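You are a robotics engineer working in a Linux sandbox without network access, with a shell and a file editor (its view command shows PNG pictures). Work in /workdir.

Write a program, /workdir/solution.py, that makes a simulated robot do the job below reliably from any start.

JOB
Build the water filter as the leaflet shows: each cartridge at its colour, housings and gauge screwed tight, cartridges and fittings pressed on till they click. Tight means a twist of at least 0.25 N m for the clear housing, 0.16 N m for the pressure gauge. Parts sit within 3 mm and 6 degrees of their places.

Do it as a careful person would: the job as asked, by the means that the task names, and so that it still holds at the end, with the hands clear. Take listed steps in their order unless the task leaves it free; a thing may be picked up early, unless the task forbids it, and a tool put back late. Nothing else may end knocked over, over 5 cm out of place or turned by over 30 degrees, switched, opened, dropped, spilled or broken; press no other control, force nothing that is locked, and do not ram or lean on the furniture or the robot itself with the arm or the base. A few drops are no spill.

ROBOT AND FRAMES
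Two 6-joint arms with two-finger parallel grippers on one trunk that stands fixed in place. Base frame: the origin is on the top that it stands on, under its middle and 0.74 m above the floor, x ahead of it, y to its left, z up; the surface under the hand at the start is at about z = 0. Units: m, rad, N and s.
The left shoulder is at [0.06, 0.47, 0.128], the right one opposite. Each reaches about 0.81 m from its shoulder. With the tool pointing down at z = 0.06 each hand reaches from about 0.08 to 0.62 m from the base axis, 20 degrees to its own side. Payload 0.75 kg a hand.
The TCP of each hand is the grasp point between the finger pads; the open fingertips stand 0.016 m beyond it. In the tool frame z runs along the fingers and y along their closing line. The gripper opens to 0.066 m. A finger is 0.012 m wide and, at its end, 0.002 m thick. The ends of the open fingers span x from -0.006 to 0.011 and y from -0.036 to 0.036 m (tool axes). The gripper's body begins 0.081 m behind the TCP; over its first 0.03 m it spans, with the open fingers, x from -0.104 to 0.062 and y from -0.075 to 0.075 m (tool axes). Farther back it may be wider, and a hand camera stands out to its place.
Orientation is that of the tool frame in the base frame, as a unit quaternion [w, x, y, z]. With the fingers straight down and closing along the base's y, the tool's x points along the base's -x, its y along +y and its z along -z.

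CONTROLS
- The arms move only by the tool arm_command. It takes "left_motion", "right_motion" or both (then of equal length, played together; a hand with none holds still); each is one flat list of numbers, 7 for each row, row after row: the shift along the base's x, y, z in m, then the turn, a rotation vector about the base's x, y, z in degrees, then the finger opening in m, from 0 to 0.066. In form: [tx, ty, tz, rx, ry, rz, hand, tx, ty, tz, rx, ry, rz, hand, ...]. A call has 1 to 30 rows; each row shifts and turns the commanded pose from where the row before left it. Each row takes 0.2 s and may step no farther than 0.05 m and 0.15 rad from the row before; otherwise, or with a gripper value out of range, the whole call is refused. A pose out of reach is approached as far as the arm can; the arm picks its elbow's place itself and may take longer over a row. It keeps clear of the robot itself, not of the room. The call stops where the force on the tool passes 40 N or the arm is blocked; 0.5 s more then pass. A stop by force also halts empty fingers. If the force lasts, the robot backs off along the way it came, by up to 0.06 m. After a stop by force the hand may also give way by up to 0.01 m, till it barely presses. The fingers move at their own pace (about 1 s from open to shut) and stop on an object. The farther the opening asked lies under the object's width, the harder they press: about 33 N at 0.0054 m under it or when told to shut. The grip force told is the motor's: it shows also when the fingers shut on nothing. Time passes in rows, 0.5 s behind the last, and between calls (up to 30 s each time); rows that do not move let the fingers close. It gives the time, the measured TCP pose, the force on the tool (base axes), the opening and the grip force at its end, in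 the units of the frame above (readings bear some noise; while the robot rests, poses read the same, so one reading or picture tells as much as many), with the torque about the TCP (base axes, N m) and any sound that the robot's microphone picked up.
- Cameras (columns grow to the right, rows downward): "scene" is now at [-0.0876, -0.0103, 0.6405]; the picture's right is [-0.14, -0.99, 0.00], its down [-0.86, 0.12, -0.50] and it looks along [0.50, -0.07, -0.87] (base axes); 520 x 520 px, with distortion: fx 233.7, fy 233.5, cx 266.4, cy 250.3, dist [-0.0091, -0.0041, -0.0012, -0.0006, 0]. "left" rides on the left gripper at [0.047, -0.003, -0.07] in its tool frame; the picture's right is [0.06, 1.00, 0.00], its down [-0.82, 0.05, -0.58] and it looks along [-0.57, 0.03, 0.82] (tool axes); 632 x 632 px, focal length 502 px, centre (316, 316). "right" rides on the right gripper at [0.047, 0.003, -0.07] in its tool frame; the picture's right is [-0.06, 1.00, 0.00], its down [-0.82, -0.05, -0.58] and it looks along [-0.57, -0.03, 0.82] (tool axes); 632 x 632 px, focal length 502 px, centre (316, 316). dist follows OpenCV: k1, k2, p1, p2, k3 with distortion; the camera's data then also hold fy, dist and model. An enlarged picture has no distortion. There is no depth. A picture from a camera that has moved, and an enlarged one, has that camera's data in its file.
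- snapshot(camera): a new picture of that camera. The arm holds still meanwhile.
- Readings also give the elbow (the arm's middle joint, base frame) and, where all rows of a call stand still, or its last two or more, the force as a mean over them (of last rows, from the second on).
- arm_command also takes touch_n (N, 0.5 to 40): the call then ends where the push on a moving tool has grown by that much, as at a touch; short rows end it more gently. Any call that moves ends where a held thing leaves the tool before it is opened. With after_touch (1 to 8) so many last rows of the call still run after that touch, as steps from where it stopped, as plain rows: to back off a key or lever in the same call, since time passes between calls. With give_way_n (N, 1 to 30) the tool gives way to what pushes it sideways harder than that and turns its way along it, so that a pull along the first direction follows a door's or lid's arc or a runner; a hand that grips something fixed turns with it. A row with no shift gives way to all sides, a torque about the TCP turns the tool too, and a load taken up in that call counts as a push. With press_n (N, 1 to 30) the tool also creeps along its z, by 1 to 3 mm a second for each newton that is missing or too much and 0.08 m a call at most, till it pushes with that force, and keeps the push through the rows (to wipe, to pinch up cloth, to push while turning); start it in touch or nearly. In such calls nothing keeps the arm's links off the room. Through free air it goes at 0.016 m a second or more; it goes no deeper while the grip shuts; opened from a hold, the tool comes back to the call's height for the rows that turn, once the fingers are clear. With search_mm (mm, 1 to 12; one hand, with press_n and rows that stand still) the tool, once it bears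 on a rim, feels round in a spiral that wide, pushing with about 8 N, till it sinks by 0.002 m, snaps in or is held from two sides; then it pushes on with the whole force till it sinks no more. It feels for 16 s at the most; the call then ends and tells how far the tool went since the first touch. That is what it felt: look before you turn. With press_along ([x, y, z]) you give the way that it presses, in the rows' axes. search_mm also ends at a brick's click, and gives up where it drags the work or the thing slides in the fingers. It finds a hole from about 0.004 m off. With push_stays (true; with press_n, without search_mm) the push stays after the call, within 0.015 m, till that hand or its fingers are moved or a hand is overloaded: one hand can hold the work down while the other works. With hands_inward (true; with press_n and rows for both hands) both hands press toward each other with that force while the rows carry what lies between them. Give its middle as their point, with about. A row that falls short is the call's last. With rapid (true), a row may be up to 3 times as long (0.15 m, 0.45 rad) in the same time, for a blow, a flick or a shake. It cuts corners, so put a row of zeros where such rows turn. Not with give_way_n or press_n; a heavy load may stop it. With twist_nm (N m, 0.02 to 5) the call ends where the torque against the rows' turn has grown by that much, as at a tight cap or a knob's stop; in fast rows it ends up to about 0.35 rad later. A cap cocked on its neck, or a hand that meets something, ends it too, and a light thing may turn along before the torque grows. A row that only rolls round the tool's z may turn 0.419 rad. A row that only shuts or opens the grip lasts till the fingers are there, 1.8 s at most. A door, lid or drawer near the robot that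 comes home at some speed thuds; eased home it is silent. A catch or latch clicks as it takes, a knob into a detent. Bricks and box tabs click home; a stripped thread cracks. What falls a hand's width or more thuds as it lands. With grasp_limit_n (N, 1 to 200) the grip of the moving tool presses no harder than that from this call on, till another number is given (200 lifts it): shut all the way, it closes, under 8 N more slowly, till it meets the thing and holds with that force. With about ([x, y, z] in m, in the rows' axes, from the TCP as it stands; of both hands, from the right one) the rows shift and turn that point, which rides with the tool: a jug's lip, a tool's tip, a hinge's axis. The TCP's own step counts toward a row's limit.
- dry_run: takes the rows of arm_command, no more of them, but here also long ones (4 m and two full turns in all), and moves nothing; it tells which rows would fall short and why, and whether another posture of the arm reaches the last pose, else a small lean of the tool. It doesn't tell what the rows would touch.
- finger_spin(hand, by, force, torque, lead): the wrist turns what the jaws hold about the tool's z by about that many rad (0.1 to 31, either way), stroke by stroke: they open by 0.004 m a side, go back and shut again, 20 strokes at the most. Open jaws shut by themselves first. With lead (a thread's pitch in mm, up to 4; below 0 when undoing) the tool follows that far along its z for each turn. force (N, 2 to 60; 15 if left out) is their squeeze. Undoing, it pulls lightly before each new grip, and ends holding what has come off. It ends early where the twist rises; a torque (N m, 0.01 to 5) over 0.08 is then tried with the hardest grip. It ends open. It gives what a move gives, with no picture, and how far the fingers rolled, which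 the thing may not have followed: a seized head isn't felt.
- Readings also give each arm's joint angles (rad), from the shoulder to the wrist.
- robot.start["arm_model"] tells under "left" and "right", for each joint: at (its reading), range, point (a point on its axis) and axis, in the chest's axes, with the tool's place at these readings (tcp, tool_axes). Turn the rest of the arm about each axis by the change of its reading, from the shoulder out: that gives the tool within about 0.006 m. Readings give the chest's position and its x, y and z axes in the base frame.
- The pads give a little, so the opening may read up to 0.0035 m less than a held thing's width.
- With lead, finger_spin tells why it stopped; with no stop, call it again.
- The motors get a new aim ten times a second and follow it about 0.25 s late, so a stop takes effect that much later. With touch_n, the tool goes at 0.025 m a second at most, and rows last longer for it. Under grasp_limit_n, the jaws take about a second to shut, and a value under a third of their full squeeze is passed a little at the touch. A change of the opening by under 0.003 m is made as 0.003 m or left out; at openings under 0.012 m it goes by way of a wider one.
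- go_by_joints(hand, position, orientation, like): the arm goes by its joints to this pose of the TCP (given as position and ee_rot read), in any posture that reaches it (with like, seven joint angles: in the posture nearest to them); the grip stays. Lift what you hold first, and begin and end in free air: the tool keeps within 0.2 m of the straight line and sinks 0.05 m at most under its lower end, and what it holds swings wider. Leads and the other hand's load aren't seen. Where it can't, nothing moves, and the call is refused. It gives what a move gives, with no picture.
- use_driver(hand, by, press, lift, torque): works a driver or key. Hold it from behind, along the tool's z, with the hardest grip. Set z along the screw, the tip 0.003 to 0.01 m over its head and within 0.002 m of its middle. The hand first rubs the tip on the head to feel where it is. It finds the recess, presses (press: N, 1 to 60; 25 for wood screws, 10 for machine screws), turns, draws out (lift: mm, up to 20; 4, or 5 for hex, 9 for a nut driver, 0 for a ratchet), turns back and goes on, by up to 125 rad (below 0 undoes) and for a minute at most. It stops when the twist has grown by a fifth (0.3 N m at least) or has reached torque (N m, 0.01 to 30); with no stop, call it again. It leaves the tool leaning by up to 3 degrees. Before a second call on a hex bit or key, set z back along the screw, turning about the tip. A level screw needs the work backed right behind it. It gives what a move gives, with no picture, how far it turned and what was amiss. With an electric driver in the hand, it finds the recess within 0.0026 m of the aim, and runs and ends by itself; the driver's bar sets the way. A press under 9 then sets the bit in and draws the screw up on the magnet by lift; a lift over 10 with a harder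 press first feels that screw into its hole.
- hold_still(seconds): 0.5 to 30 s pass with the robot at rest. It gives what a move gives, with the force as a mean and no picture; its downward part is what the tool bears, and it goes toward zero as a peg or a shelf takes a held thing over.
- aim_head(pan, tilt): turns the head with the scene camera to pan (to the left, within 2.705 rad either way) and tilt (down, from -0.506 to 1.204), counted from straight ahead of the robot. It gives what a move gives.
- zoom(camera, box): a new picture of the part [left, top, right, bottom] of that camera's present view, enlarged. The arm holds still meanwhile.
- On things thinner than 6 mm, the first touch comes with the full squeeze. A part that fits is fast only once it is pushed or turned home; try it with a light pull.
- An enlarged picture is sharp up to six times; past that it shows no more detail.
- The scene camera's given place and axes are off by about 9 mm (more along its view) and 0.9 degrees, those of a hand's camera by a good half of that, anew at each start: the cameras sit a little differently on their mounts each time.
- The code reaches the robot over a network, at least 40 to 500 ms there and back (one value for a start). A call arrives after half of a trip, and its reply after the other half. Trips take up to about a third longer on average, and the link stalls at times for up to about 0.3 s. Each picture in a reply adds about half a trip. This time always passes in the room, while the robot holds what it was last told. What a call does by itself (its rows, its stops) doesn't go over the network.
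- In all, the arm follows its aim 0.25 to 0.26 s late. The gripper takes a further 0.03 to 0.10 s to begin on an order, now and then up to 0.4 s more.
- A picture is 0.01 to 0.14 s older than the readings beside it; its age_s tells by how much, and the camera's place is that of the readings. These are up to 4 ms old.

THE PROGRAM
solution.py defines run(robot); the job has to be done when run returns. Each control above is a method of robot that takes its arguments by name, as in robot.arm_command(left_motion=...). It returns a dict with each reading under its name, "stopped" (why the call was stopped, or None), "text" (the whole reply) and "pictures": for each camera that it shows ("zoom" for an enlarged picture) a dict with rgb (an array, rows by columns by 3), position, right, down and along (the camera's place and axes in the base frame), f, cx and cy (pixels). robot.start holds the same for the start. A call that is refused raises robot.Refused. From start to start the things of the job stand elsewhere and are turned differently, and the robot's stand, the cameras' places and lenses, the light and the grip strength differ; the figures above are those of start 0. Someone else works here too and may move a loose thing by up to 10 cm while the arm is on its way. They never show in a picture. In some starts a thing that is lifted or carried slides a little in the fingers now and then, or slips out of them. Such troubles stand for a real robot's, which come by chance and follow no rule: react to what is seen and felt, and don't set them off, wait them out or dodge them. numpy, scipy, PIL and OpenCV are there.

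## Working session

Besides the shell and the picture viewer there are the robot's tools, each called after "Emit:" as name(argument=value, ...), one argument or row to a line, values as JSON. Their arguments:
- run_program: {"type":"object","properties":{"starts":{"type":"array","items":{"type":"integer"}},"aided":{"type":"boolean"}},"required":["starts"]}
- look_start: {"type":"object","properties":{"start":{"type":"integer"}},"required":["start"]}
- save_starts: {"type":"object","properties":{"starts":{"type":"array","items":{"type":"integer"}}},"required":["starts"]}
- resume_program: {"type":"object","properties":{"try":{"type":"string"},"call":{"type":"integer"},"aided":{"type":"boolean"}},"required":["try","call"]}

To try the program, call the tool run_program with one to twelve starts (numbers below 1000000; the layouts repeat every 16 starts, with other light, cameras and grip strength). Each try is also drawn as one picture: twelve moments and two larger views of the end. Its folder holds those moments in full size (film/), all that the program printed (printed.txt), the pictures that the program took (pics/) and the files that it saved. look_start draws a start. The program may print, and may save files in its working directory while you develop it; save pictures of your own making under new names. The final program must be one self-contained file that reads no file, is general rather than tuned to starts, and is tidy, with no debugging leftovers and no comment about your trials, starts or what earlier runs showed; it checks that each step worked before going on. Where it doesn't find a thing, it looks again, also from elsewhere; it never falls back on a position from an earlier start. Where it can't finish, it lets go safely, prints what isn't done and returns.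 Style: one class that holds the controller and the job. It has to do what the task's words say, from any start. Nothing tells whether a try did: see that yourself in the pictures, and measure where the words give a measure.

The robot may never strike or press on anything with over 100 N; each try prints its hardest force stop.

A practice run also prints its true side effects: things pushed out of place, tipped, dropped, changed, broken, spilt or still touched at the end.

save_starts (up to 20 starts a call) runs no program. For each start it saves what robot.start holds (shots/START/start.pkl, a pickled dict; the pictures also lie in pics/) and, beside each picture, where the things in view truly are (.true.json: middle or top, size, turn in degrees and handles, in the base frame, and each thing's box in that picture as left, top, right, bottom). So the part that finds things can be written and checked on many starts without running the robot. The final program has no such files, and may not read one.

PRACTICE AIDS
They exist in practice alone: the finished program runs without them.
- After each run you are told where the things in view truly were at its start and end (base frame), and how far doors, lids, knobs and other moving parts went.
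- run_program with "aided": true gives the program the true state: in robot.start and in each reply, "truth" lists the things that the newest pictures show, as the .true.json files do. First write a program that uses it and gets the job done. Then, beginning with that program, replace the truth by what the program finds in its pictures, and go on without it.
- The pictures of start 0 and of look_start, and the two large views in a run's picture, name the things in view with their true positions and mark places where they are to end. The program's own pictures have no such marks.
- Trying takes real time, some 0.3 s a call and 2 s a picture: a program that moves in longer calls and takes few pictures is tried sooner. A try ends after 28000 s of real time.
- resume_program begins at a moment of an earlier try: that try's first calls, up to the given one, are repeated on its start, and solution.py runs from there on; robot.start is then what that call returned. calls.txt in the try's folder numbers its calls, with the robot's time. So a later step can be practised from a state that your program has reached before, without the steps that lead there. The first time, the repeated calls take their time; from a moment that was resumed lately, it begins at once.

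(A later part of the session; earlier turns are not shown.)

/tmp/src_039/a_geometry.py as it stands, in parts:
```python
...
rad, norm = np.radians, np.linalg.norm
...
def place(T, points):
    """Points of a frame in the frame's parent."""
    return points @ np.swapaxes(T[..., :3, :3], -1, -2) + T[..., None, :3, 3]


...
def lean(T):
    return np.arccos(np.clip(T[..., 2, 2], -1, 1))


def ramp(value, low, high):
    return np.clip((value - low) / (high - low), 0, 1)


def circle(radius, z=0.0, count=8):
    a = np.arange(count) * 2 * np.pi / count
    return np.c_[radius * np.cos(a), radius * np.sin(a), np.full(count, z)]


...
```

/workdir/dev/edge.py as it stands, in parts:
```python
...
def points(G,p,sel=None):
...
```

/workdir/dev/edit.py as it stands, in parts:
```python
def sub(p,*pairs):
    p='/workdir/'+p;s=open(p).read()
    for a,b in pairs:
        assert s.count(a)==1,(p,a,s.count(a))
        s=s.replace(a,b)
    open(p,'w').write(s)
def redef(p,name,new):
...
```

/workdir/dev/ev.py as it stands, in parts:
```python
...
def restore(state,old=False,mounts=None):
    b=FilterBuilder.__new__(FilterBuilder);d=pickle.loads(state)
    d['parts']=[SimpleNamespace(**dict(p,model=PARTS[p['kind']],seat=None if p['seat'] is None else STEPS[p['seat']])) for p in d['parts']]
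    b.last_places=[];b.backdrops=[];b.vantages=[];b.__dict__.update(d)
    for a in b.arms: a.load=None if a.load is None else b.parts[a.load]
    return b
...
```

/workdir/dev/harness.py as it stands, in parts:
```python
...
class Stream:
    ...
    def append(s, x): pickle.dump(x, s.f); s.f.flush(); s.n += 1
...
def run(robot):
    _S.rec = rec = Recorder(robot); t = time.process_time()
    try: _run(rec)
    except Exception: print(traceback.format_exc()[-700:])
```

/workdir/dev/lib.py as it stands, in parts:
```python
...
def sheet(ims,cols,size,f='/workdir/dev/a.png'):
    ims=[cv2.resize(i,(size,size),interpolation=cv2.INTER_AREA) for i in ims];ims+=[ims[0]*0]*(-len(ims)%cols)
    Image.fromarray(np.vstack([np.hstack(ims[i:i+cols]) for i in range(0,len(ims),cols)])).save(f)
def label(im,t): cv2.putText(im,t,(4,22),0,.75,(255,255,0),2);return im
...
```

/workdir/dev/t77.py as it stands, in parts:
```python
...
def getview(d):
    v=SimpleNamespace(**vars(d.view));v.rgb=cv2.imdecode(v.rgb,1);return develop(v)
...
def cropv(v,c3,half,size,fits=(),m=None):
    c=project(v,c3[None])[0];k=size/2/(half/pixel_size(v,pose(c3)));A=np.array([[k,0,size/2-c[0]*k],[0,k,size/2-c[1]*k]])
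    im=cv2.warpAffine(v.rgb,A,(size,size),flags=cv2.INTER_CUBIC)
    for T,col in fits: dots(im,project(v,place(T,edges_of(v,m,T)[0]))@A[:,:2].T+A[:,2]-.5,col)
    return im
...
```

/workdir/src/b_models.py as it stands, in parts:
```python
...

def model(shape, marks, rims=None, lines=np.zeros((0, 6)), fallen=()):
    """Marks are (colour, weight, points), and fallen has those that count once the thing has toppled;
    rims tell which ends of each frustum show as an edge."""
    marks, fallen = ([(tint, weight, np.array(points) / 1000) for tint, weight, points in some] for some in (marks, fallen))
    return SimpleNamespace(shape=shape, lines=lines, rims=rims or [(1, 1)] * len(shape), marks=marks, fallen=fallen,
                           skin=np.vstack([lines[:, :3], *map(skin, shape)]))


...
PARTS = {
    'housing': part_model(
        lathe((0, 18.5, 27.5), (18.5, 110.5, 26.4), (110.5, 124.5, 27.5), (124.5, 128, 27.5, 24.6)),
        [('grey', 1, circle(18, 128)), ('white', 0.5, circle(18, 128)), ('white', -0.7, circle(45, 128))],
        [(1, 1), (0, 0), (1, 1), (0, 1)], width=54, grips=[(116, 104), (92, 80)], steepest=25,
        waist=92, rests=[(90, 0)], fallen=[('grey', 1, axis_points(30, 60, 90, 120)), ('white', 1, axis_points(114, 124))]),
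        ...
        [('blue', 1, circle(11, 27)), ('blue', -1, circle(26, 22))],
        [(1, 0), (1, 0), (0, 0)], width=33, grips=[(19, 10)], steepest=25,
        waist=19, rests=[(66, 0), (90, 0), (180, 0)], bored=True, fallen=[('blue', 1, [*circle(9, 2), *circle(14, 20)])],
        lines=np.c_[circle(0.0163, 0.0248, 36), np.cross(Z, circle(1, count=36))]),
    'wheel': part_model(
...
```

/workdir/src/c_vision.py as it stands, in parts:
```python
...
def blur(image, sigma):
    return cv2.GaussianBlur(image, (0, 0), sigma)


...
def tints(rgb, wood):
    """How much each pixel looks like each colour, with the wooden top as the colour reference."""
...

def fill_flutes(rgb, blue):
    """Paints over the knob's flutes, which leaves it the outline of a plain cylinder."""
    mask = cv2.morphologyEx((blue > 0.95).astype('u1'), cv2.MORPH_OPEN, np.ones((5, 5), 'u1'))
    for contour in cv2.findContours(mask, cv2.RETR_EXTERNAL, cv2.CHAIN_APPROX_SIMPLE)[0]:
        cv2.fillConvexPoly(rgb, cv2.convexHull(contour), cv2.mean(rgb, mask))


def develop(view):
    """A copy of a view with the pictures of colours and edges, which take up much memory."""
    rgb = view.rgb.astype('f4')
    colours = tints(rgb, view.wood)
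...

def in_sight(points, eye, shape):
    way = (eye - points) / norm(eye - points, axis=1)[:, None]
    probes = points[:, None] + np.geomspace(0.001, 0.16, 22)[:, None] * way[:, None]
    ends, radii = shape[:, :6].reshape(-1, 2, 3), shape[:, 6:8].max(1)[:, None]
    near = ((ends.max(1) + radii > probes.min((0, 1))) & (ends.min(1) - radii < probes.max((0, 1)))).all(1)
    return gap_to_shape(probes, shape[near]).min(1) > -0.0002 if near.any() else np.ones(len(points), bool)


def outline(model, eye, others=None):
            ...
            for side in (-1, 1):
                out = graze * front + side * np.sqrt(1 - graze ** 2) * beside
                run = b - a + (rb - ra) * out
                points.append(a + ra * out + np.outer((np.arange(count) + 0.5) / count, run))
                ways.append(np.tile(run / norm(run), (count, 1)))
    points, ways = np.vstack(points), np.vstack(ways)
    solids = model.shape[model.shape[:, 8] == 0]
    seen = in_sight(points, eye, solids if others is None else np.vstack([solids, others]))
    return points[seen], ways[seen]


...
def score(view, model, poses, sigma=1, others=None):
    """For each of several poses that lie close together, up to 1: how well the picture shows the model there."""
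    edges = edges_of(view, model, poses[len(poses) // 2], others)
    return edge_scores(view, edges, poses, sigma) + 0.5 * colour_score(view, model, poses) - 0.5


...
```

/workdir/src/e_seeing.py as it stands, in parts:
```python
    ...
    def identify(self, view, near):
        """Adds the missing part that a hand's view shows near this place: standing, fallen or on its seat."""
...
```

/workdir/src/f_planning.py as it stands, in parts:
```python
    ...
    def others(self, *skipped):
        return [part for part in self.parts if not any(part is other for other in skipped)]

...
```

```bash
cd /workdir/dev; cat t76.py; echo ------; cat t77.py; echo ------; cat t64.py; echo -----; cat x7.py; echo ----; cat mk.sh; cat lib.py
```

```text
from ev import *
# dataset of hand views showing a loose part of a kind, with truth
D=[]
for run in ['040_start146','040_start147','040_start148','040_start149']:
    S={s.i:s for s in shots(run)};seen=set()
    for name,i,pi,state in stream(f'/workdir/runs/{run}/events.pkl'):
        if name not in('identify','locate') or i not in S or i in seen: continue
        seen.add(i);b=restore(state);s=S[i]
        if s.h=='scene': continue
        kinds=b.missing() if name=='identify' else [b.parts[pi].kind]
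        B=pose([min((.265,.315,.365),key=lambda x:abs(x-b.B0[0,3])),min((0,-.05),key=lambda y:abs(y-b.B0[1,3])),0]);v=None
        for t in s.truth or []:
            for k in kinds:
                if t['name']==NAME.get(k,k) and k in('knob','elbow','spout','gauge','wheel'):
                    c=place(b.B0@inv(B),np.array(t['centre']))[0]
                    if v is None: arm,v=handview(b,s)
                    if pick(v,v.open,project(v,c[None]))[1].all() and norm(c-origin(v.T))<.3:
                        pl=SimpleNamespace(**vars(v.plain));pl.rgb=cv2.imencode('.png',pl.rgb)[1]
                        D.append(SimpleNamespace(run=run,i=i,name=name,kind=k,pi=pi,state=state,view=pl,t=t,c=c))
pickle.dump(D,open('/tmp/fallen2.pkl','wb'))
import collections;print(collections.Counter((d.kind,d.t['tilt']) for d in D))
------
from ev import *
D=pickle.load(open('/tmp/fallen2.pkl','rb'))
def getview(d):
    v=SimpleNamespace(**vars(d.view));v.rgb=cv2.imdecode(v.rgb,1);return develop(v)
def zoomed(v,c,half,size,fits=(),m=None):
    c=project(v,c[None])[0];k=size/2/(half/pixel_size(v,pose(place(v.T,np.zeros(3))[0]+(.2*Z))));return c,k
def cropv(v,c3,half,size,fits=(),m=None):
    c=project(v,c3[None])[0];k=size/2/(half/pixel_size(v,pose(c3)));A=np.array([[k,0,size/2-c[0]*k],[0,k,size/2-c[1]*k]])
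    im=cv2.warpAffine(v.rgb,A,(size,size),flags=cv2.INTER_CUBIC)
    for T,col in fits: dots(im,project(v,place(T,edges_of(v,m,T)[0]))@A[:,:2].T+A[:,2]-.5,col)
    return im
if __name__=='__main__':
    ims=[]
    for d in [d for d in D if d.kind=='knob' and d.t['tilt'] not in(0,180)][::2][:20]:
        v=getview(d);b=restore(d.state);fits=[]
        if d.name=='locate': fits=[(b.parts[d.pi].T,(255,0,255))]
        ims.append(label(cropv(v,d.c,.028,280,fits,PARTS['knob']),f"{d.run[-3:]}:{d.i} {d.t['tilt']}"))
    sheet(ims,5,280)
------
from ev import *
data=pickle.load(open('/tmp/fallen.pkl','rb'));rng=np.random.default_rng(1)
def rest2(state):
    b=FilterBuilder.__new__(FilterBuilder);d=pickle.loads(state)
    d['parts']=[SimpleNamespace(**dict(dict(pushes=0),**dict(p,model=PARTS[p['kind']],seat=None if p['seat'] is None else STEPS[p['seat']]))) for p in d['parts']]
    b.last_places=[];b.backdrops=[];b.vantages=[];b.__dict__.update(d)
    for a in b.arms: a.load=None
    return b
if __name__=='__main__':
  B={}
  for d in data[int(sys.argv[1])::int(sys.argv[2])]:
    b=rest2(d.state);part=b.parts[d.pi];b.parts=b.others(part)
    if d.run not in B:
        sc=[s for s in shots(d.run) if s.name=='zoom'][:40];L=load(d.run)
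        sc=[s for s in sc if np.allclose(L[s.i][1]['box'],b.tiles[0]) or np.allclose(L[s.i][1]['box'],b.tiles[1])]
        V=[make_view(x.pic) for x in sc[3:5]]
        for x in V: x.T=b.scene_fix@x.T
        B[d.run]=V
    b.backdrops=B[d.run];t=time.process_time()
    views=[develop(v) for v in d.scene[-2:]]
    S=b.suspects(views,b.backdrops);t1=time.process_time()
    dist=[round(1e3*norm(s[:2]-d.c[:2])) for s in S]
    near=S[int(np.argmin(dist))] if dist and min(dist)<30 else d.c*[1,1,0]
    n=len(b.parts);b.identify(develop(d.view),near);t2=time.process_time()
    o=f'{d.run[-3:]} {d.kind[:7]} {d.t["tilt"]} miss{len(b.missing())} sus{dist} {t1-t:.1f}s id {t2-t1:.1f}s '
    if len(b.parts)>n:
        p=b.parts[-1];c=place(p.T,np.array([{'elbow':.0075}.get(p.kind,0),0,p.model.height/2]))[0]
        o+=f'{p.kind} L{np.degrees(lean(p.T)):.0f} e{(1e3*(c-d.c)).round(0)}'
        if lean(p.T)>rad(15) and len(sys.argv)>3:
            try:
                pl=b.plan_righting(p);o+=f' plan {pl.arm.hand} c{pl.cost:.1f} w{pl.grip.width*1e3:.0f} t{np.degrees(pl.grip.tilt):.0f}>{np.degrees(np.pi-lean(pl.target@pl.grip.T)):.0f} L>{np.degrees(lean(pl.target)):.0f}'
            except Setback as e: o+=' '+str(e)
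            o+=f' {time.process_time()-t2:.1f}s'
    print(o,flush=True)
-----

def fill(self, seat, n=8):
    for _ in range(n):
        if self.filled(seat) or seat.kind in THREADS and self.occupant(seat): return True
        try: self.free_hands(); self.advance(seat)
        except Setback as e: pass
    return self.filled(seat)
def drop(self, seat, rng):
    self.park_all(); self.survey(seat.kind); plan = self.plan(seat); arm, part = plan.arm, plan.part
    self.take(arm, part, plan.grip); self.withdraw(arm, self.tool(arm), 0)
    for _ in range(30):
        s = origin(part.T) + rng.uniform(0, 0.8) * (origin(self.base @ seat.T) - origin(part.T)) + rng.normal(size=3) * 0.02; s[2] = 0.075
        T = drawn_in(arm, pose(s, part.T[:3, :3] @ turn(rng.normal(size=3) * 0.15)) @ inv(arm.hold))
        if reaches(arm, T) and self.clearance(arm, T[None], np.vstack([hand_points(WIDEST), place(arm.hold, part.model.skin)]), part)[0] > 0.02: break
    self.travel(arm, T); a = rng.uniform(0, 6.28); part.T = self.tool(arm) @ arm.hold; arm.load = None; arm.opening = WIDEST
    self.send(arm, [[0.01 * np.cos(a), 0.01 * np.sin(a), 0, 0, 0, 0, WIDEST]] * 2); self.forget_aim(arm)
    self.withdraw(arm, self.tool(arm), 0.06); self.lose(part); self.park_all(); found = []
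    for box in self.tiles:
        self.scene_view(box); found += [t for t in _S.rec.truth if t['name'] == _NAME.get(seat.kind, seat.kind)]
    LOG('DROP', seat.kind, s[:2].round(2), *{f"{t['centre']} L{t.get('tilt')}" for t in found})
def build(self):
    self.prepare(); rng = np.random.default_rng(int(abs(self.base[0, 3]) * 1e7)); k = rng.integers(3)
    for seat in [*STEPS[:4], STEPS[4 + k], STEPS[7 + k], STEPS[10 + k], STEPS[13]]:
        try: drop(self, seat, rng)
        except (Setback, StopIteration) as e: LOG('drop failed', seat.kind, e); self.free_hands()
        print(seat.kind, fill(self, seat), end='; ')
FilterBuilder.build = build
----
#!/bin/bash
# mk.sh [extra python lines] [experiment file] -> dev solution with harness
cd /workdir; (cat src/*.py; echo; echo "$1"; cat dev/harness.py; [ -n "$2" ] && cat "$2") > solution.py; mkdir -p /tmp/chk; cd /tmp/chk; python /workdir/solution.py && python /workdir/dev/names.py /workdir/solution.py && wc -l /workdir/solution.py
import sys,glob,pickle,time,re;sys.path.insert(0,'/workdir/dev')
exec(''.join(open(f).read() for f in sorted(glob.glob('/workdir/src/*.py'))))
from PIL import Image
np.set_printoptions(precision=4,suppress=True,linewidth=170)
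def unpack(r):
    if isinstance(r,str): return r
    d=dict(r);d['pictures']={c:dict(p,rgb=cv2.imdecode(p['rgb'],1)) for c,p in r['pictures'].items()};return d
def stream(path):
    f=open(path,'rb');out=[]
    try:
        while True: out.append(pickle.load(f))
    except (EOFError,pickle.UnpicklingError): pass
    return out[0] if len(out)==1 and isinstance(out[0],list) else out
def load(run): return stream(glob.glob(f'/workdir/runs/{run}/log.pkl')[0])
def readpose(d,h): return pose(d[h+'_position'],Rotation.from_quat(np.roll(d[h+'_ee_rot'],-1)).as_matrix())
def shots(run):
    st={};out=[]
    for i,(name,kw,r) in enumerate(load(run)):
        if isinstance(r,str): continue
        st.update(r)
        if name in('snapshot','zoom'):
            p=list(unpack(r)['pictures'].values())[0];h=kw['camera']
            out.append(SimpleNamespace(i=i,name=name,h=h,pic=p,truth=r.get('truth'),st=dict(st),read=readpose(st,h) if h!='scene' else None))
    return out
def dots(im,px,col=(255,0,255),k=1,r=1):
    for u in px: cv2.circle(im,tuple(((u+.5)*k).clip(-9999,9999).astype(int).tolist()),r,col,-1)
def draw(im,view,m,T,col=(255,0,255),others=None,k=1,r=1): dots(im,project(view,place(T,edges_of(view,m,T,others)[0])),col,k,r)
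def sheet(ims,cols,size,f='/workdir/dev/a.png'):
    ims=[cv2.resize(i,(size,size),interpolation=cv2.INTER_AREA) for i in ims];ims+=[ims[0]*0]*(-len(ims)%cols)
    Image.fromarray(np.vstack([np.hstack(ims[i:i+cols]) for i in range(0,len(ims),cols)])).save(f)
def label(im,t): cv2.putText(im,t,(4,22),0,.75,(255,255,0),2);return im
def attach(P,shape):
    d=np.stack([abs(gap_to_shape(P,shape[j:j+1])) for j in range(len(shape))],1);j=d.argmin(1);s=shape[j]
    ax=s[:,3:6]-s[:,:3];t=((P-s[:,:3])*ax).sum(1)/(ax*ax).sum(1);u=P-s[:,:3]-t[:,None]*ax;r=norm(u,axis=1)
    return j,t,u/r[:,None],(s[:,8]>0)&(abs(r-s[:,8])<1e-4),d.min(1)<1e-4
def rebuild(at,shape):
    j,t,u,bore,on=at;s=shape[j];r=np.where(bore,s[:,8],s[:,6]+t*(s[:,7]-s[:,6]))
    return s[:,:3]+t[:,None]*(s[:,3:6]-s[:,:3])+r[:,None]*u

about_z=lambda a:about(Z,a)
wrap=lambda a:(a+np.pi)%(2*np.pi)-np.pi
def plot(series,w=750,h=190,grid_=.5):
    im=np.full((h,w,3),255,'u1');lo=min(np.min(s) for s,_ in series)-.05;hi=max(np.max(s) for s,_ in series)+.05
    Y_=lambda v:((hi-np.asarray(v))/(hi-lo)*(h-1)).astype(int)
    for g in np.arange(np.ceil(lo/grid_)*grid_,hi,grid_): cv2.line(im,(0,int(Y_(g))),(w,int(Y_(g))),(215,215,215),1)
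    for s,c in series:
        P=np.c_[np.linspace(3,w-3,len(s)).astype(int),Y_(s)];cv2.polylines(im,[P.astype('i4')],False,c,1,cv2.LINE_AA)
        for p in P: cv2.circle(im,tuple(p.tolist()),1,c,-1)
    cv2.rectangle(im,(0,0),(w-1,h-1),(0,0,0),1);return im
```

```bash
cd /workdir/dev; cat harness.py; echo -----; cat ev.py; cat edit.py
```

```text
import pickle, time, traceback, os, copy
np.set_printoptions(precision=4, suppress=True, linewidth=150)
class Stream:
    def __init__(s, name): s.f = open(name, 'wb'); s.n = 0
    def append(s, x): pickle.dump(x, s.f); s.f.flush(); s.n += 1
    def __len__(s): return s.n
class Recorder:
    def __init__(s, robot): s._r = robot; s.log = Stream('log.pkl'); s.start = robot.start; s.Refused = robot.Refused; s.log.append(('start', {}, s.pack(robot.start))); s.truth = robot.start.get('truth')
    def pack(s, r):
        d = dict(r); d['pictures'] = {c: dict(p, rgb=cv2.imencode('.png', p['rgb'])[1]) for c, p in r.get('pictures', {}).items()}; return d
    def __getattr__(s, name):
        def f(**kw):
            try: r = getattr(s._r, name)(**kw)
            except s.Refused as e: s.log.append((name, kw, str(e))); raise
            s.log.append((name, kw, s.pack(r)))
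            if r.get('pictures'): s.truth = r.get('truth')
            h = [l for l in r['text'].split('\n') if l.startswith(('heard', 'stopped', 'fingers rolled')) or 'first touch' in l or 'out of reach' in l]
            if h: LOG('   ', name[:4], '|'.join(x.replace('stopped in row', 'row').replace('tool went since the first touch', 'went')[:95] for x in h))
            return r
        return f
_TR = open('trace.txt', 'w'); _S = SimpleNamespace(rec=None, states={}, off=0)
def LOG(*a): print(len(_S.rec.log) - 1 + _S.off, *a, file=_TR, flush=True)
_NAME = {'gauge': 'pressure gauge', 'knob': 'blue knob', 'wheel': 'yellow month wheel', 'elbow': 'inlet elbow', 'ring': 'red seal ring', 'housing': 'clear housing', 'spout': 'swan neck spout'}
def mm(v): return '[' + ' '.join('%.1f' % (1000 * x) for x in v) + ']'
def terr(b, part, T=None):
    T = part.T if T is None else T
    B = pose([min((.265, .315, .365), key=lambda x: abs(x - _S.B0[0, 3])), min((0, -.05), key=lambda y: abs(y - _S.B0[1, 3])), 0]); T = B @ inv(_S.B0) @ T
    c = place(T, np.array([{'elbow': .0075, 'spout': .0255}.get(part.kind, 0), 0, part.model.skin[:, 2].max() / 2 + .0003 * (part.kind == 'ring')]))[0]
    L = [t for t in _S.rec.truth or [] if t['name'] == _NAME.get(part.kind, part.kind)]
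    if not L: return f'at{mm(c)} lean{np.degrees(lean(T)):.0f}'
    t = min(L, key=lambda t: norm(c - t['centre']))
    return f"err{mm(c - t['centre'])} lean{np.degrees(lean(T)):.0f}/{t.get('tilt')}" + ('' if part.model.round else f" dyaw{(np.degrees(heading(T[:3, 0])) - t['yaw'] + (180 if part.kind == 'spout' else 0)) % 360 - 180:.1f}")
def traced(name, fmt):
    f = getattr(FilterBuilder, name)
    def g(self, *a, **k):
        _S.q = []; r = f(self, *a, **k)
        try: LOG(' ', name, fmt(self, r, *a, **k), *['q%.2f' % q for q in _S.q[-1:]])
        except Exception as e: LOG(name, 'fmt failed', repr(e))
        return r
    setattr(FilterBuilder, name, g)
def _q(f):
    def g(*a, **k): r = f(*a, **k); _S.q.append(r[1]); return r
    return g
_S.q = []; search = _q(search); fit = _q(fit); _S.events = Stream('events.pkl')
traced('locate', lambda b, r, v, p: terr(b, p))
traced('check_hold', lambda b, r, a, v: terr(b, a.load) + f' w{b.width(a):.4f}')
traced('base_in', lambda b, r, v: mm(origin(r) - origin(_S.B0)))
traced('find_base', lambda b, r: setattr(_S, 'B0', b.base) or '')
traced('inspect', lambda b, r, a, p: f'rel{mm(origin(r))} ' + terr(b, p) + ('' if p.model.round else f' yaw{np.degrees(heading(r[:3, 0])):.1f}'))
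traced('settle', lambda b, r, *a, **k: mm(r))
traced('plan', lambda b, p, s: f"{p.arm.hand} {s.kind} at {p.part.T[:2, 3].round(3)} tilt{np.degrees(np.pi - lean(p.part.T @ p.grip.T)):.0f} c{p.cost:.1f} {'seat' if p.seat else f'relay{p.target[:2, 3].round(2)} L{np.degrees(lean(p.part.T)):.0f}>{np.degrees(lean(p.target)):.0f} t{np.degrees(np.pi - lean(p.target @ p.grip.T)):.0f}'}")
_ex = FilterBuilder.examine
def _examine(self, near, doubtful=None):
    old = list(self.parts); _ex(self, near, doubtful)
    LOG('  examine', near[:2].round(2), doubtful.kind if doubtful else '', [p.kind + ' ' + terr(self, p) + ' seat' * bool(p.seat) for p in self.parts if not any(p is o for o in old)])
FilterBuilder.examine = _examine
traced('calibrate', lambda b, r, a: f'{a.hand} {np.degrees(a.errors[0]).round(1)} {mm(a.errors[1, :3])} {mm(a.errors[2, :3])}')
traced('survey', lambda b, r, *a: f'missing {b.missing()}')
traced('follow_base', lambda b, r: mm(origin(b.base) - origin(_S.B0)))
traced('tighten', lambda b, r, a, t: f'{r} {b.twist(a):.2f}')
def _dump(self):
    d = {k: v for k, v in self.__dict__.items() if k not in ('robot', 'reading', 'parts', 'arms', 'backdrops')}
    d['backdrops'] = []
    d['parts'] = [dict(vars(p), model=None, seat=None if p.seat is None else [s is p.seat for s in STEPS].index(True)) for p in self.parts]
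    d['arms'] = [SimpleNamespace(**dict(vars(a), load=None if a.load is None else [p is a.load for p in self.parts].index(True))) for a in self.arms]
    d['B0'] = _S.B0
    return pickle.dumps(d)
def _evented(name):
    f = getattr(FilterBuilder, name)
    def g(self, *a):
        part = [i for i, p in enumerate(self.parts) for x in a if x is p]
        _S.events.append((name, len(_S.rec.log) - 1 + 2 * (name == 'inspect'), part[0] if part else None, _dump(self)))
        return f(self, *a)
    setattr(FilterBuilder, name, g)
for _n in ('locate', 'check_hold', 'inspect', 'base_in', 'identify'): _evented(_n)
_adv = FilterBuilder.advance
def _advance(self, seat):
    _S.states[len(_S.rec.log) - 1 + _S.off] = _dump(self)
    pickle.dump(_S.states, open('states.pkl', 'wb'))
    if len(_S.states) == 1: pickle.dump(self.backdrops, open('backdrops.pkl', 'wb'))
    LOG('==', seat.kind, 't%.0f cpu%.0f' % (self.reading['t'], time.process_time()))
    try: _adv(self, seat)
    except Setback as e: LOG('SETBACK', e); raise
FilterBuilder.advance = _advance
if 'RESUME' in globals():
    def _prepare(self):
        d = pickle.loads(pickle.load(open(f'/workdir/runs/{RESUME[0]}/states.pkl', 'rb'))[RESUME[1]]); _S.off = RESUME[1]
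        d['parts'] = [SimpleNamespace(**dict(p, model=PARTS[p['kind']], seat=None if p['seat'] is None else STEPS[p['seat']])) for p in d['parts']]
        self.__dict__.update(d); _S.B0 = d['B0']; self.backdrops = pickle.load(open(f'/workdir/runs/{RESUME[0]}/backdrops.pkl', 'rb'))
    FilterBuilder.prepare = _prepare
_run = run
def run(robot):
    _S.rec = rec = Recorder(robot); t = time.process_time()
    try: _run(rec)
    except Exception: print(traceback.format_exc()[-700:])
-----
from t35 import *
def restore(state,old=False,mounts=None):
    b=FilterBuilder.__new__(FilterBuilder);d=pickle.loads(state)
    d['parts']=[SimpleNamespace(**dict(p,model=PARTS[p['kind']],seat=None if p['seat'] is None else STEPS[p['seat']])) for p in d['parts']]
    b.last_places=[];b.backdrops=[];b.vantages=[];b.__dict__.update(d)
    for a in b.arms: a.load=None if a.load is None else b.parts[a.load]
    return b
def replay(run,kinds=None,names=('locate','check_hold','inspect'),only=None):
    S={s.i:s for s in shots(run)}
    for name,i,pi,state in stream(f'/workdir/runs/{run}/events.pkl'):
        if name not in names or i not in S or (only and i not in only): continue
        b=restore(state);s=S[i];arm=b.arms[s.h=='right'];part=arm.load if pi is None else b.parts[pi]
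        if kinds and (part is None or part.kind not in kinds): continue
        if run[:3]=='032':
            m=(inv(s.read)@make_view(s.pic).T)[:3,:3];arm.errors[1]=np.r_[m.T@arm.errors[1,:3],m.T@arm.errors[1,3:]]
        arm,v=handview(b,s)
        yield name,s,b,arm,v,part
def apply(name,b,arm,v,part):
    try: {'locate':lambda:b.locate(v,part),'check_hold':lambda:b.check_hold(arm,v),'inspect':lambda:b.inspect(arm,part)}[name]();return True
    except Setback: return False
def trueerr(b,s,part):
    B=pose([min((.265,.315,.365),key=lambda x:abs(x-b.B0[0,3])),min((0,-.05),key=lambda y:abs(y-b.B0[1,3])),0]);T=B@inv(b.B0)@part.T
    c=place(T,np.array([{'elbow':.0075,'spout':.0255}.get(part.kind,0),0,part.model.skin[:,2].max()/2]))[0]
    L=[t for t in s.truth or [] if t['name']==NAME.get(part.kind,part.kind)]
    if not L: return '-'
    t=min(L,key=lambda t:norm(c-t['centre']));return f"{(1e3*(c-t['centre'])).round(1)} L{np.degrees(lean(T)):.0f}/{t.get('tilt')}"
if __name__=='__main__':
    ims=[]
    for run in sys.argv[2:]:
        for name,s,b,arm,v,part in replay(run,sys.argv[1].split(',')):
            ok=apply(name,b,arm,v,part);q=score(v,part.model,part.T[None],max(.0002/pixel_size(v,part.T),1))[0]
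            print(run[4:],s.i,name[:5],ok or 'FAIL',trueerr(b,s,part),'q%.2f'%q)
            s.pic['rgb']=(np.exp(v.shade)-25).clip(0,255).astype('u1')
            ims.append(label(tile(s,v,part.model,[(part.T,(255,0,255))]),f'{s.i} {q:.2f}'))
    sheet(ims[::max(len(ims)//12,1)][:12],4,330)
def sub(p,*pairs):
    p='/workdir/'+p;s=open(p).read()
    for a,b in pairs:
        assert s.count(a)==1,(p,a,s.count(a))
        s=s.replace(a,b)
    open(p,'w').write(s)
def redef(p,name,new):
    import re
    p='/workdir/'+p;s=open(p).read()
    m=re.search(r'^( *)def '+name+r'\(.*?\n(?=\n*(?:\1\S|\S|\Z))',s,re.S|re.M)
    i=m.start();ind=len(m.group(1));L=s[i:].split('\n');k=1
    while k<len(L) and (not L[k].strip() or len(L[k])-len(L[k].lstrip())>ind): k+=1
    while not L[k-1].strip(): k-=1
    open(p,'w').write(s[:i]+(new.strip('\n')+'\n' if new else '')+'\n'.join(L[k+(not new):]))
```

```bash
cd /workdir/dev; python t77.py; grep -n -i -A14 "DROP knob" /tmp/tr146.txt | cut -c1-170 | head -40
```

```text
5:173 == gauge t347 180 examine [0.32 0.5 ] gauge ['gauge [2.8 -0.5 1.1] L0/0'] plan left gauge at [0.318 0.5 ] tilt0 c0.0 loc [1.7 -0.3 1.0] L0/0 hold [0.1 -0.2 -1.0] L1
6-230 == knob t437 236 examine [ 0.38 -0.31] knob ['knob [0.4 0.0 -0.4] L180/180'] plan right knob at [ 0.385 -0.31 ] tilt45 c17.1 relay[ 0.33 -0.45] L180>90 t45 loc [2.0
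7-254 == knob t483 262 examine [ 0.33 -0.44] knob ['knob [3.0 1.8 -3.3] L65/90'] plan right knob at [ 0.35 -0.447] tilt30 c1.3 relay[ 0.34 -0.44] L65>3 t38 loc [8.4 0.8 -
8-282 == knob t530 289 examine [ 0.34 -0.43] knob [] 293 examine [ 0.34 -0.44] ['knob [0.8 0.0 -2.2] L180/180'] plan right knob at [ 0.344 -0.432] tilt38 c16.4 relay[ 0.3
9-313 == knob t604 320 examine [ 0.33 -0.44] knob []. 327 examine [ 0.34 -0.44] ['knob [2.7 4.9 -2.5] L64/90'] plan right knob at [ 0.335 -0.429] tilt30 c1.4 relay[ 0.34 
10-360 == knob t775 369 examine [ 0.34 -0.28] knob ['knob [1.3 -3.9 -0.2] L66/68'] 370 SETBACK no hand can pick up the fallen knob 
11-370 == knob t797 376 examine [ 0.34 -0.28] knob [] 380 examine [ 0.34 -0.28] ['knob [2.5 -4.7 1.3] L91/68'] 381 SETBACK no hand can pick up the fallen knob 
12-381 == knob t817 387 examine [ 0.34 -0.28] knob []. 393 examine [ 0.34 -0.28] ['knob [0.5 -1.5 -0.5] L65/68'] 394 SETBACK no hand can pick up the fallen knob 
13-394 == knob t838 400 examine [ 0.34 -0.28] knob ['knob [-0.1 -1.3 -1.3] L66/68'] 401 SETBACK no hand can pick up the fallen knob 406 examine [ 0.34 -0.28] knob ['knob 
14-424 == wheel t889 430 examine [ 0.34 -0.28] knob ['knob [-0.1 2.0 -2.5] L67/68'] 434 examine [0.23 0.04] wheel ['wheel [-0.5 -0.0 -0.2] L180/180'] plan right wheel at 
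15-463 == wheel t977 471 examine [ 0.34 -0.28] knob ['knob [1.5 3.4 0.4] L66/68'] plan right wheel at [ 0.339 -0.442] tilt45 c4.0 relay[ 0.34 -0.44] L96>13 t38 loc [5.4 3
16-489 == wheel t1033 496 examine [ 0.34 -0.28] knob ['knob [0.7 -1.1 -0.3] L65/68'] 499 examine [ 0.34 -0.44] wheel ['wheel [1.7 1.0 -0.1] L0/0'] plan right wheel at [ 0
17-544 == elbow t1124 550 examine [0.5 0.1] elbow [] 554 examine [0.35 0.22] elbow ['elbow [0.4 -0.3 1.6] L96/97 dyaw-1.6'] plan left elbow at [0.349 0.222] tilt38 c10.6 
18-573 == elbow t1194 580 examine [0.5 0.1] elbow ['elbow [-0.4 -1.0 0.6] L0/0 dyaw1.0'] plan left elbow at [0.381 0.288] tilt8 c1.2 loc [0.1 -0.7 0.6] L0/0 dyaw0.8 hold 
19-634 == ring t1307 640 examine [0.44 0.08] ring ['ring [-2.0 1.7 11.4] L0/0'] plan left ring at [0.443 0.08 ] tilt0 c3.1 loc [-1.9 0.7 10.4] L0/0 649 SETBACK the ring i
```

View /workdir/dev/a.png

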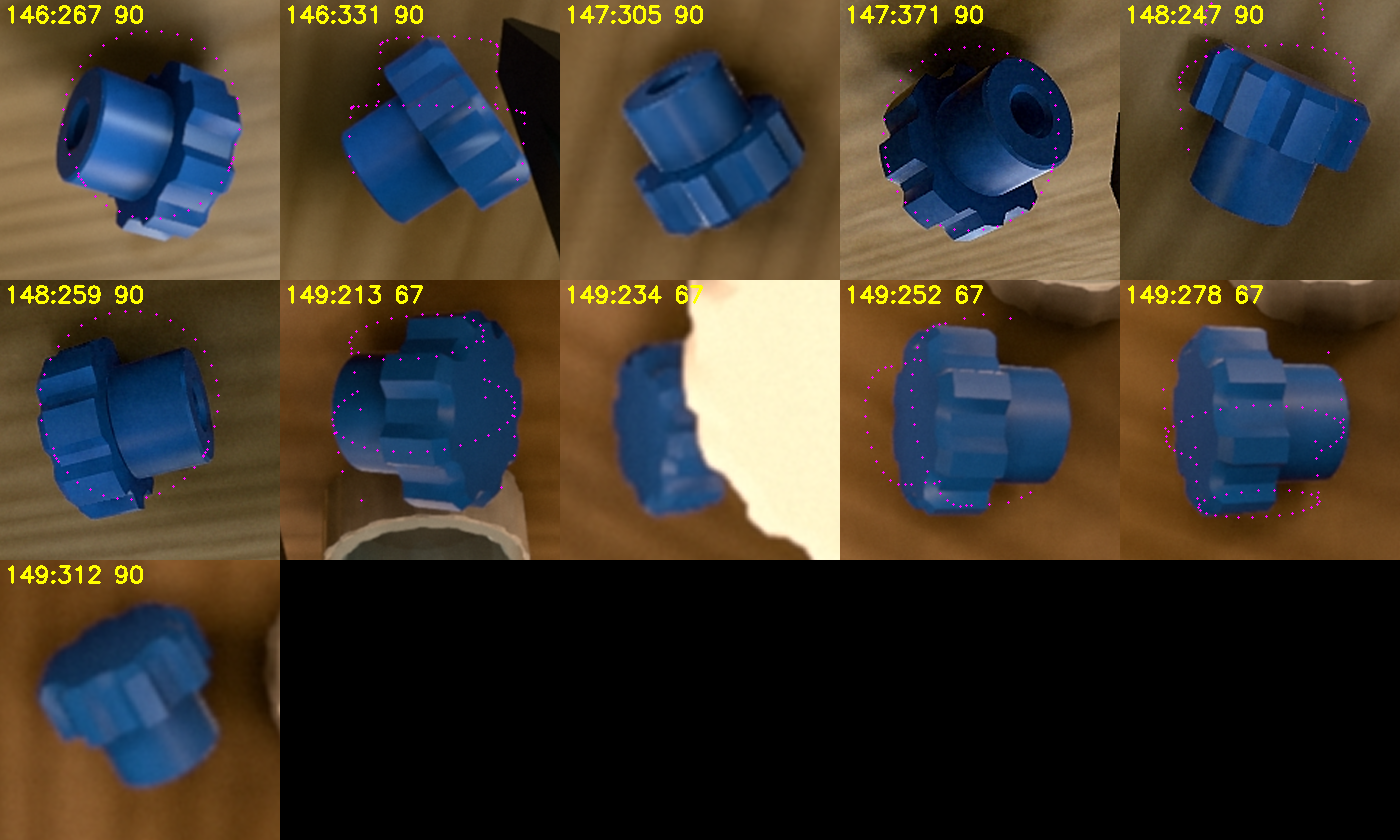

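```bash
cd /workdir/dev; cp -r ../src /tmp/src_040; cat > e1.py <<'E'
from edit import *
redef('src/c_vision.py','fill_flutes','''
def fill_flutes(rgb, blue):
    """Paints over the knob and the small bays of its flutes, which leaves it the silhouette of two plain cylinders."""
    mask = cv2.morphologyEx((blue > 0.95).astype('u1'), cv2.MORPH_OPEN, np.ones((5, 5), 'u1'))
    for contour in cv2.findContours(mask, cv2.RETR_EXTERNAL, cv2.CHAIN_APPROX_SIMPLE)[0]:
        corners = np.sort(cv2.convexHull(contour, returnPoints=False)[:, 0])
        bays = [contour[np.arange(a, b + 1) % len(contour)] for a, b in zip(corners, [*corners[1:], corners[0] + len(contour)])]
        small = [cv2.contourArea(bay) < 0.014 * cv2.contourArea(contour) for bay in bays]
        cv2.fillPoly(rgb, [np.vstack([bay[:1] if fill else bay for bay, fill in zip(bays, small)])], cv2.mean(rgb, mask))
''')
sub('src/c_vision.py',
("""def in_sight(points, eye, shape):
    way = (eye - points) / norm(eye - points, axis=1)[:, None]
""","""def in_sight(points, eye, shape, toward=1):
    \"\"\"Which points have nothing of the shape between them and the eye, or else behind them.\"\"\"
    way = toward * (eye - points) / norm(eye - points, axis=1)[:, None]
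"""),
("""    return points[seen], ways[seen]
""","""    if model.flat:
        seen &= in_sight(points, eye, solids, -1)
    return points[seen], ways[seen]
"""))
sub('src/b_models.py',
("""def model(shape, marks, rims=None, lines=np.zeros((0, 6)), fallen=()):""","""def model(shape, marks, rims=None, lines=np.zeros((0, 6)), fallen=(), flat=False):"""),
("""rims tell which ends of each frustum show as an edge.\"\"\"""","""rims tell which ends of each frustum show as an edge; a flat thing shows its silhouette alone.\"\"\""""),
("""marks=marks, fallen=fallen,
""","""marks=marks, fallen=fallen, flat=flat,
"""),
("""[(1, 0), (1, 0), (0, 0)], width=33""","""[(1, 0), (1, 0), (1, 1)], width=33"""),
("""*circle(14, 20)])],
        lines=np.c_[circle(0.0163, 0.0248, 36), np.cross(Z, circle(1, count=36))]),""","""*circle(14, 20)])], flat=True),"""))
E
python e1.py; cat > t78.py <<'E'
from t77 import *
ims=[];kind=sys.argv[1];rng=np.random.default_rng(0)
for d in [d for d in D if d.kind==kind][int(sys.argv[2])::int(sys.argv[3])][:24]:
    v=getview(d);b=restore(d.state)
    if d.name=='locate': b.parts=b.others(b.parts[d.pi])
    b.backdrops=[1];b.missing=lambda:[kind];n=len(b.parts);t=time.process_time()
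    b.identify(v,d.c*[1,1,0]+np.r_[rng.normal(size=2)*.008,0]);fits=[];o=f"{d.run[-3:]}:{d.i} {d.t['tilt']}"
    if len(b.parts)>n:
        p=b.parts[-1];fits=[(p.T,(255,0,255))];c=place(p.T,np.array([{'elbow':.0075,'spout':.0255}.get(p.kind,0),0,p.model.height/2]))[0]
        o+=f'>{np.degrees(lean(p.T)):.0f}';print(o,(1e3*(c-d.c)).round(0),'q%.2f'%score(v,p.model,p.T[None])[0],'%.1fs'%(time.process_time()-t),end=' | ')
    else: print(o,'none',end=' | ')
    v.rgb=(np.exp(v.shade)-25).clip(0,255).astype('u1')
    ims.append(label(cropv(v,d.c,.028 if kind!='spout' else .1,230,fits,PARTS[kind]),o))
sheet(ims,6,230)
E
python t78.py knob 0 2
```

```text
146:217 0>0 [ 2.  0. -2.] q0.66 0.4s | 146:267 90>92 [ 5. -1. -3.] q0.65 0.4s | 146:297 180>180 [ 1. -0. -3.] q0.71 0.4s | 146:331 90>63 [ 6. -1. -4.] q0.38 0.4s | 147:222 180>180 [-0.  1. -3.] q0.83 0.4s | 147:277 180>180 [-0.  0. -2.] q0.75 0.4s | 147:310 90>64 [ 3. -3. -1.] q0.56 0.4s | 147:371 90>91 [-2.  2. -1.] q0.59 0.4s | 147:429 180>180 [-0.  1. -2.] q0.73 0.4s | 148:222 90>67 [ 4. -2. -2.] q0.43 0.4s | 148:255 90>88 [-1. -2. -0.] q0.44 0.3s | 148:285 90>90 [-1. -3. -1.] q0.77 0.4s | 148:334 180>180 [-1. -2. -2.] q0.81 0.4s | 148:384 180>180 [ 1. -1. -1.] q0.65 0.4s | 149:213 67>64 [ 0. -0. -2.] q0.60 0.4s | 149:234 67>65 [ 3. -0. -1.] q0.24 0.3s | 149:252 67>68 [ 1.  0. -1.] q0.75 0.4s | 149:278 67>68 [ 0. -0. -2.] q0.75 0.4s | 149:312 90>91 [ 0.  1. -2.] q0.81 0.3s | 
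```

View /workdir/dev/a.png

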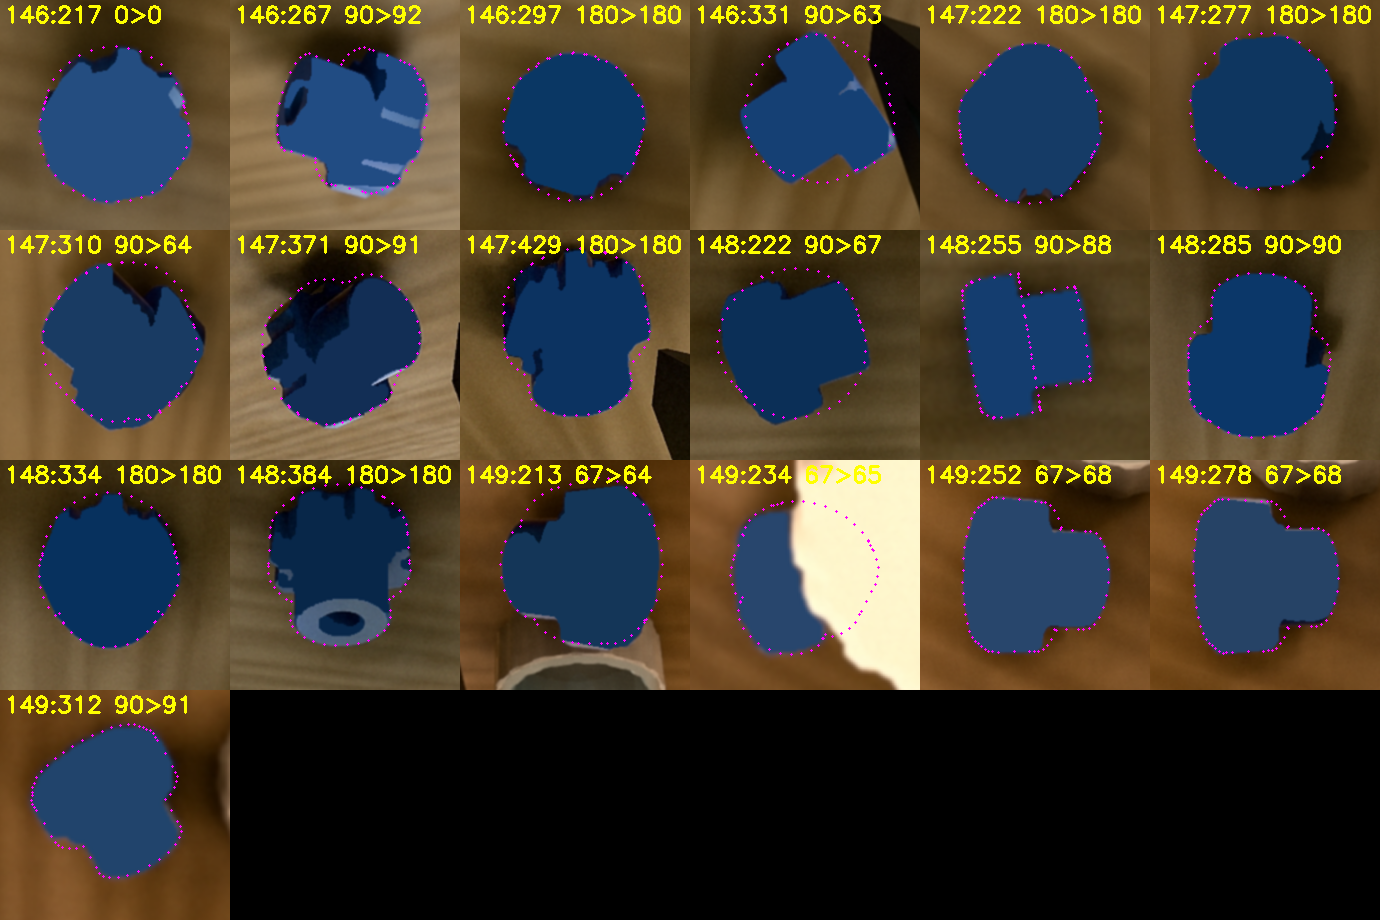

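```bash
cd /workdir/dev; cat > t79.py <<'E'
from t77 import *
ims=[]
for d in [d for d in D if d.kind=='knob' and (d.run[-3:],d.i) in [('146',267),('147',371),('148',384),('149',213),('147',429),('146',217)]]:
    v=getview(d);rgb=v.rgb.astype('f4')
    r,g,b=np.moveaxis((blur(rgb,1)+6)/v.wood*[1.35,1,.6],2,0);m=np.maximum(r,g)
    raw=v.rgb;ims.append(cropv(v,d.c,.028,230));print(v.wood)
    for x in (ramp(b/m,.9,1.4),ramp(b-m,0,.3),v.tints['blue']):
        v.rgb=cv2.applyColorMap((x*255).astype('u1'),cv2.COLORMAP_JET)[...,::-1].copy();ims.append(cropv(v,d.c,.028,230))
sheet([ims[i*4+j] for j in range(4) for i in range(6)],6,230)
E
python t79.py
```

```text
[135. 111.  75.]
[135. 111.  75.]
[135. 107.  65.]
[135. 107.  65.]
[113.  92.  58.]
[140.  97.  56.]
```

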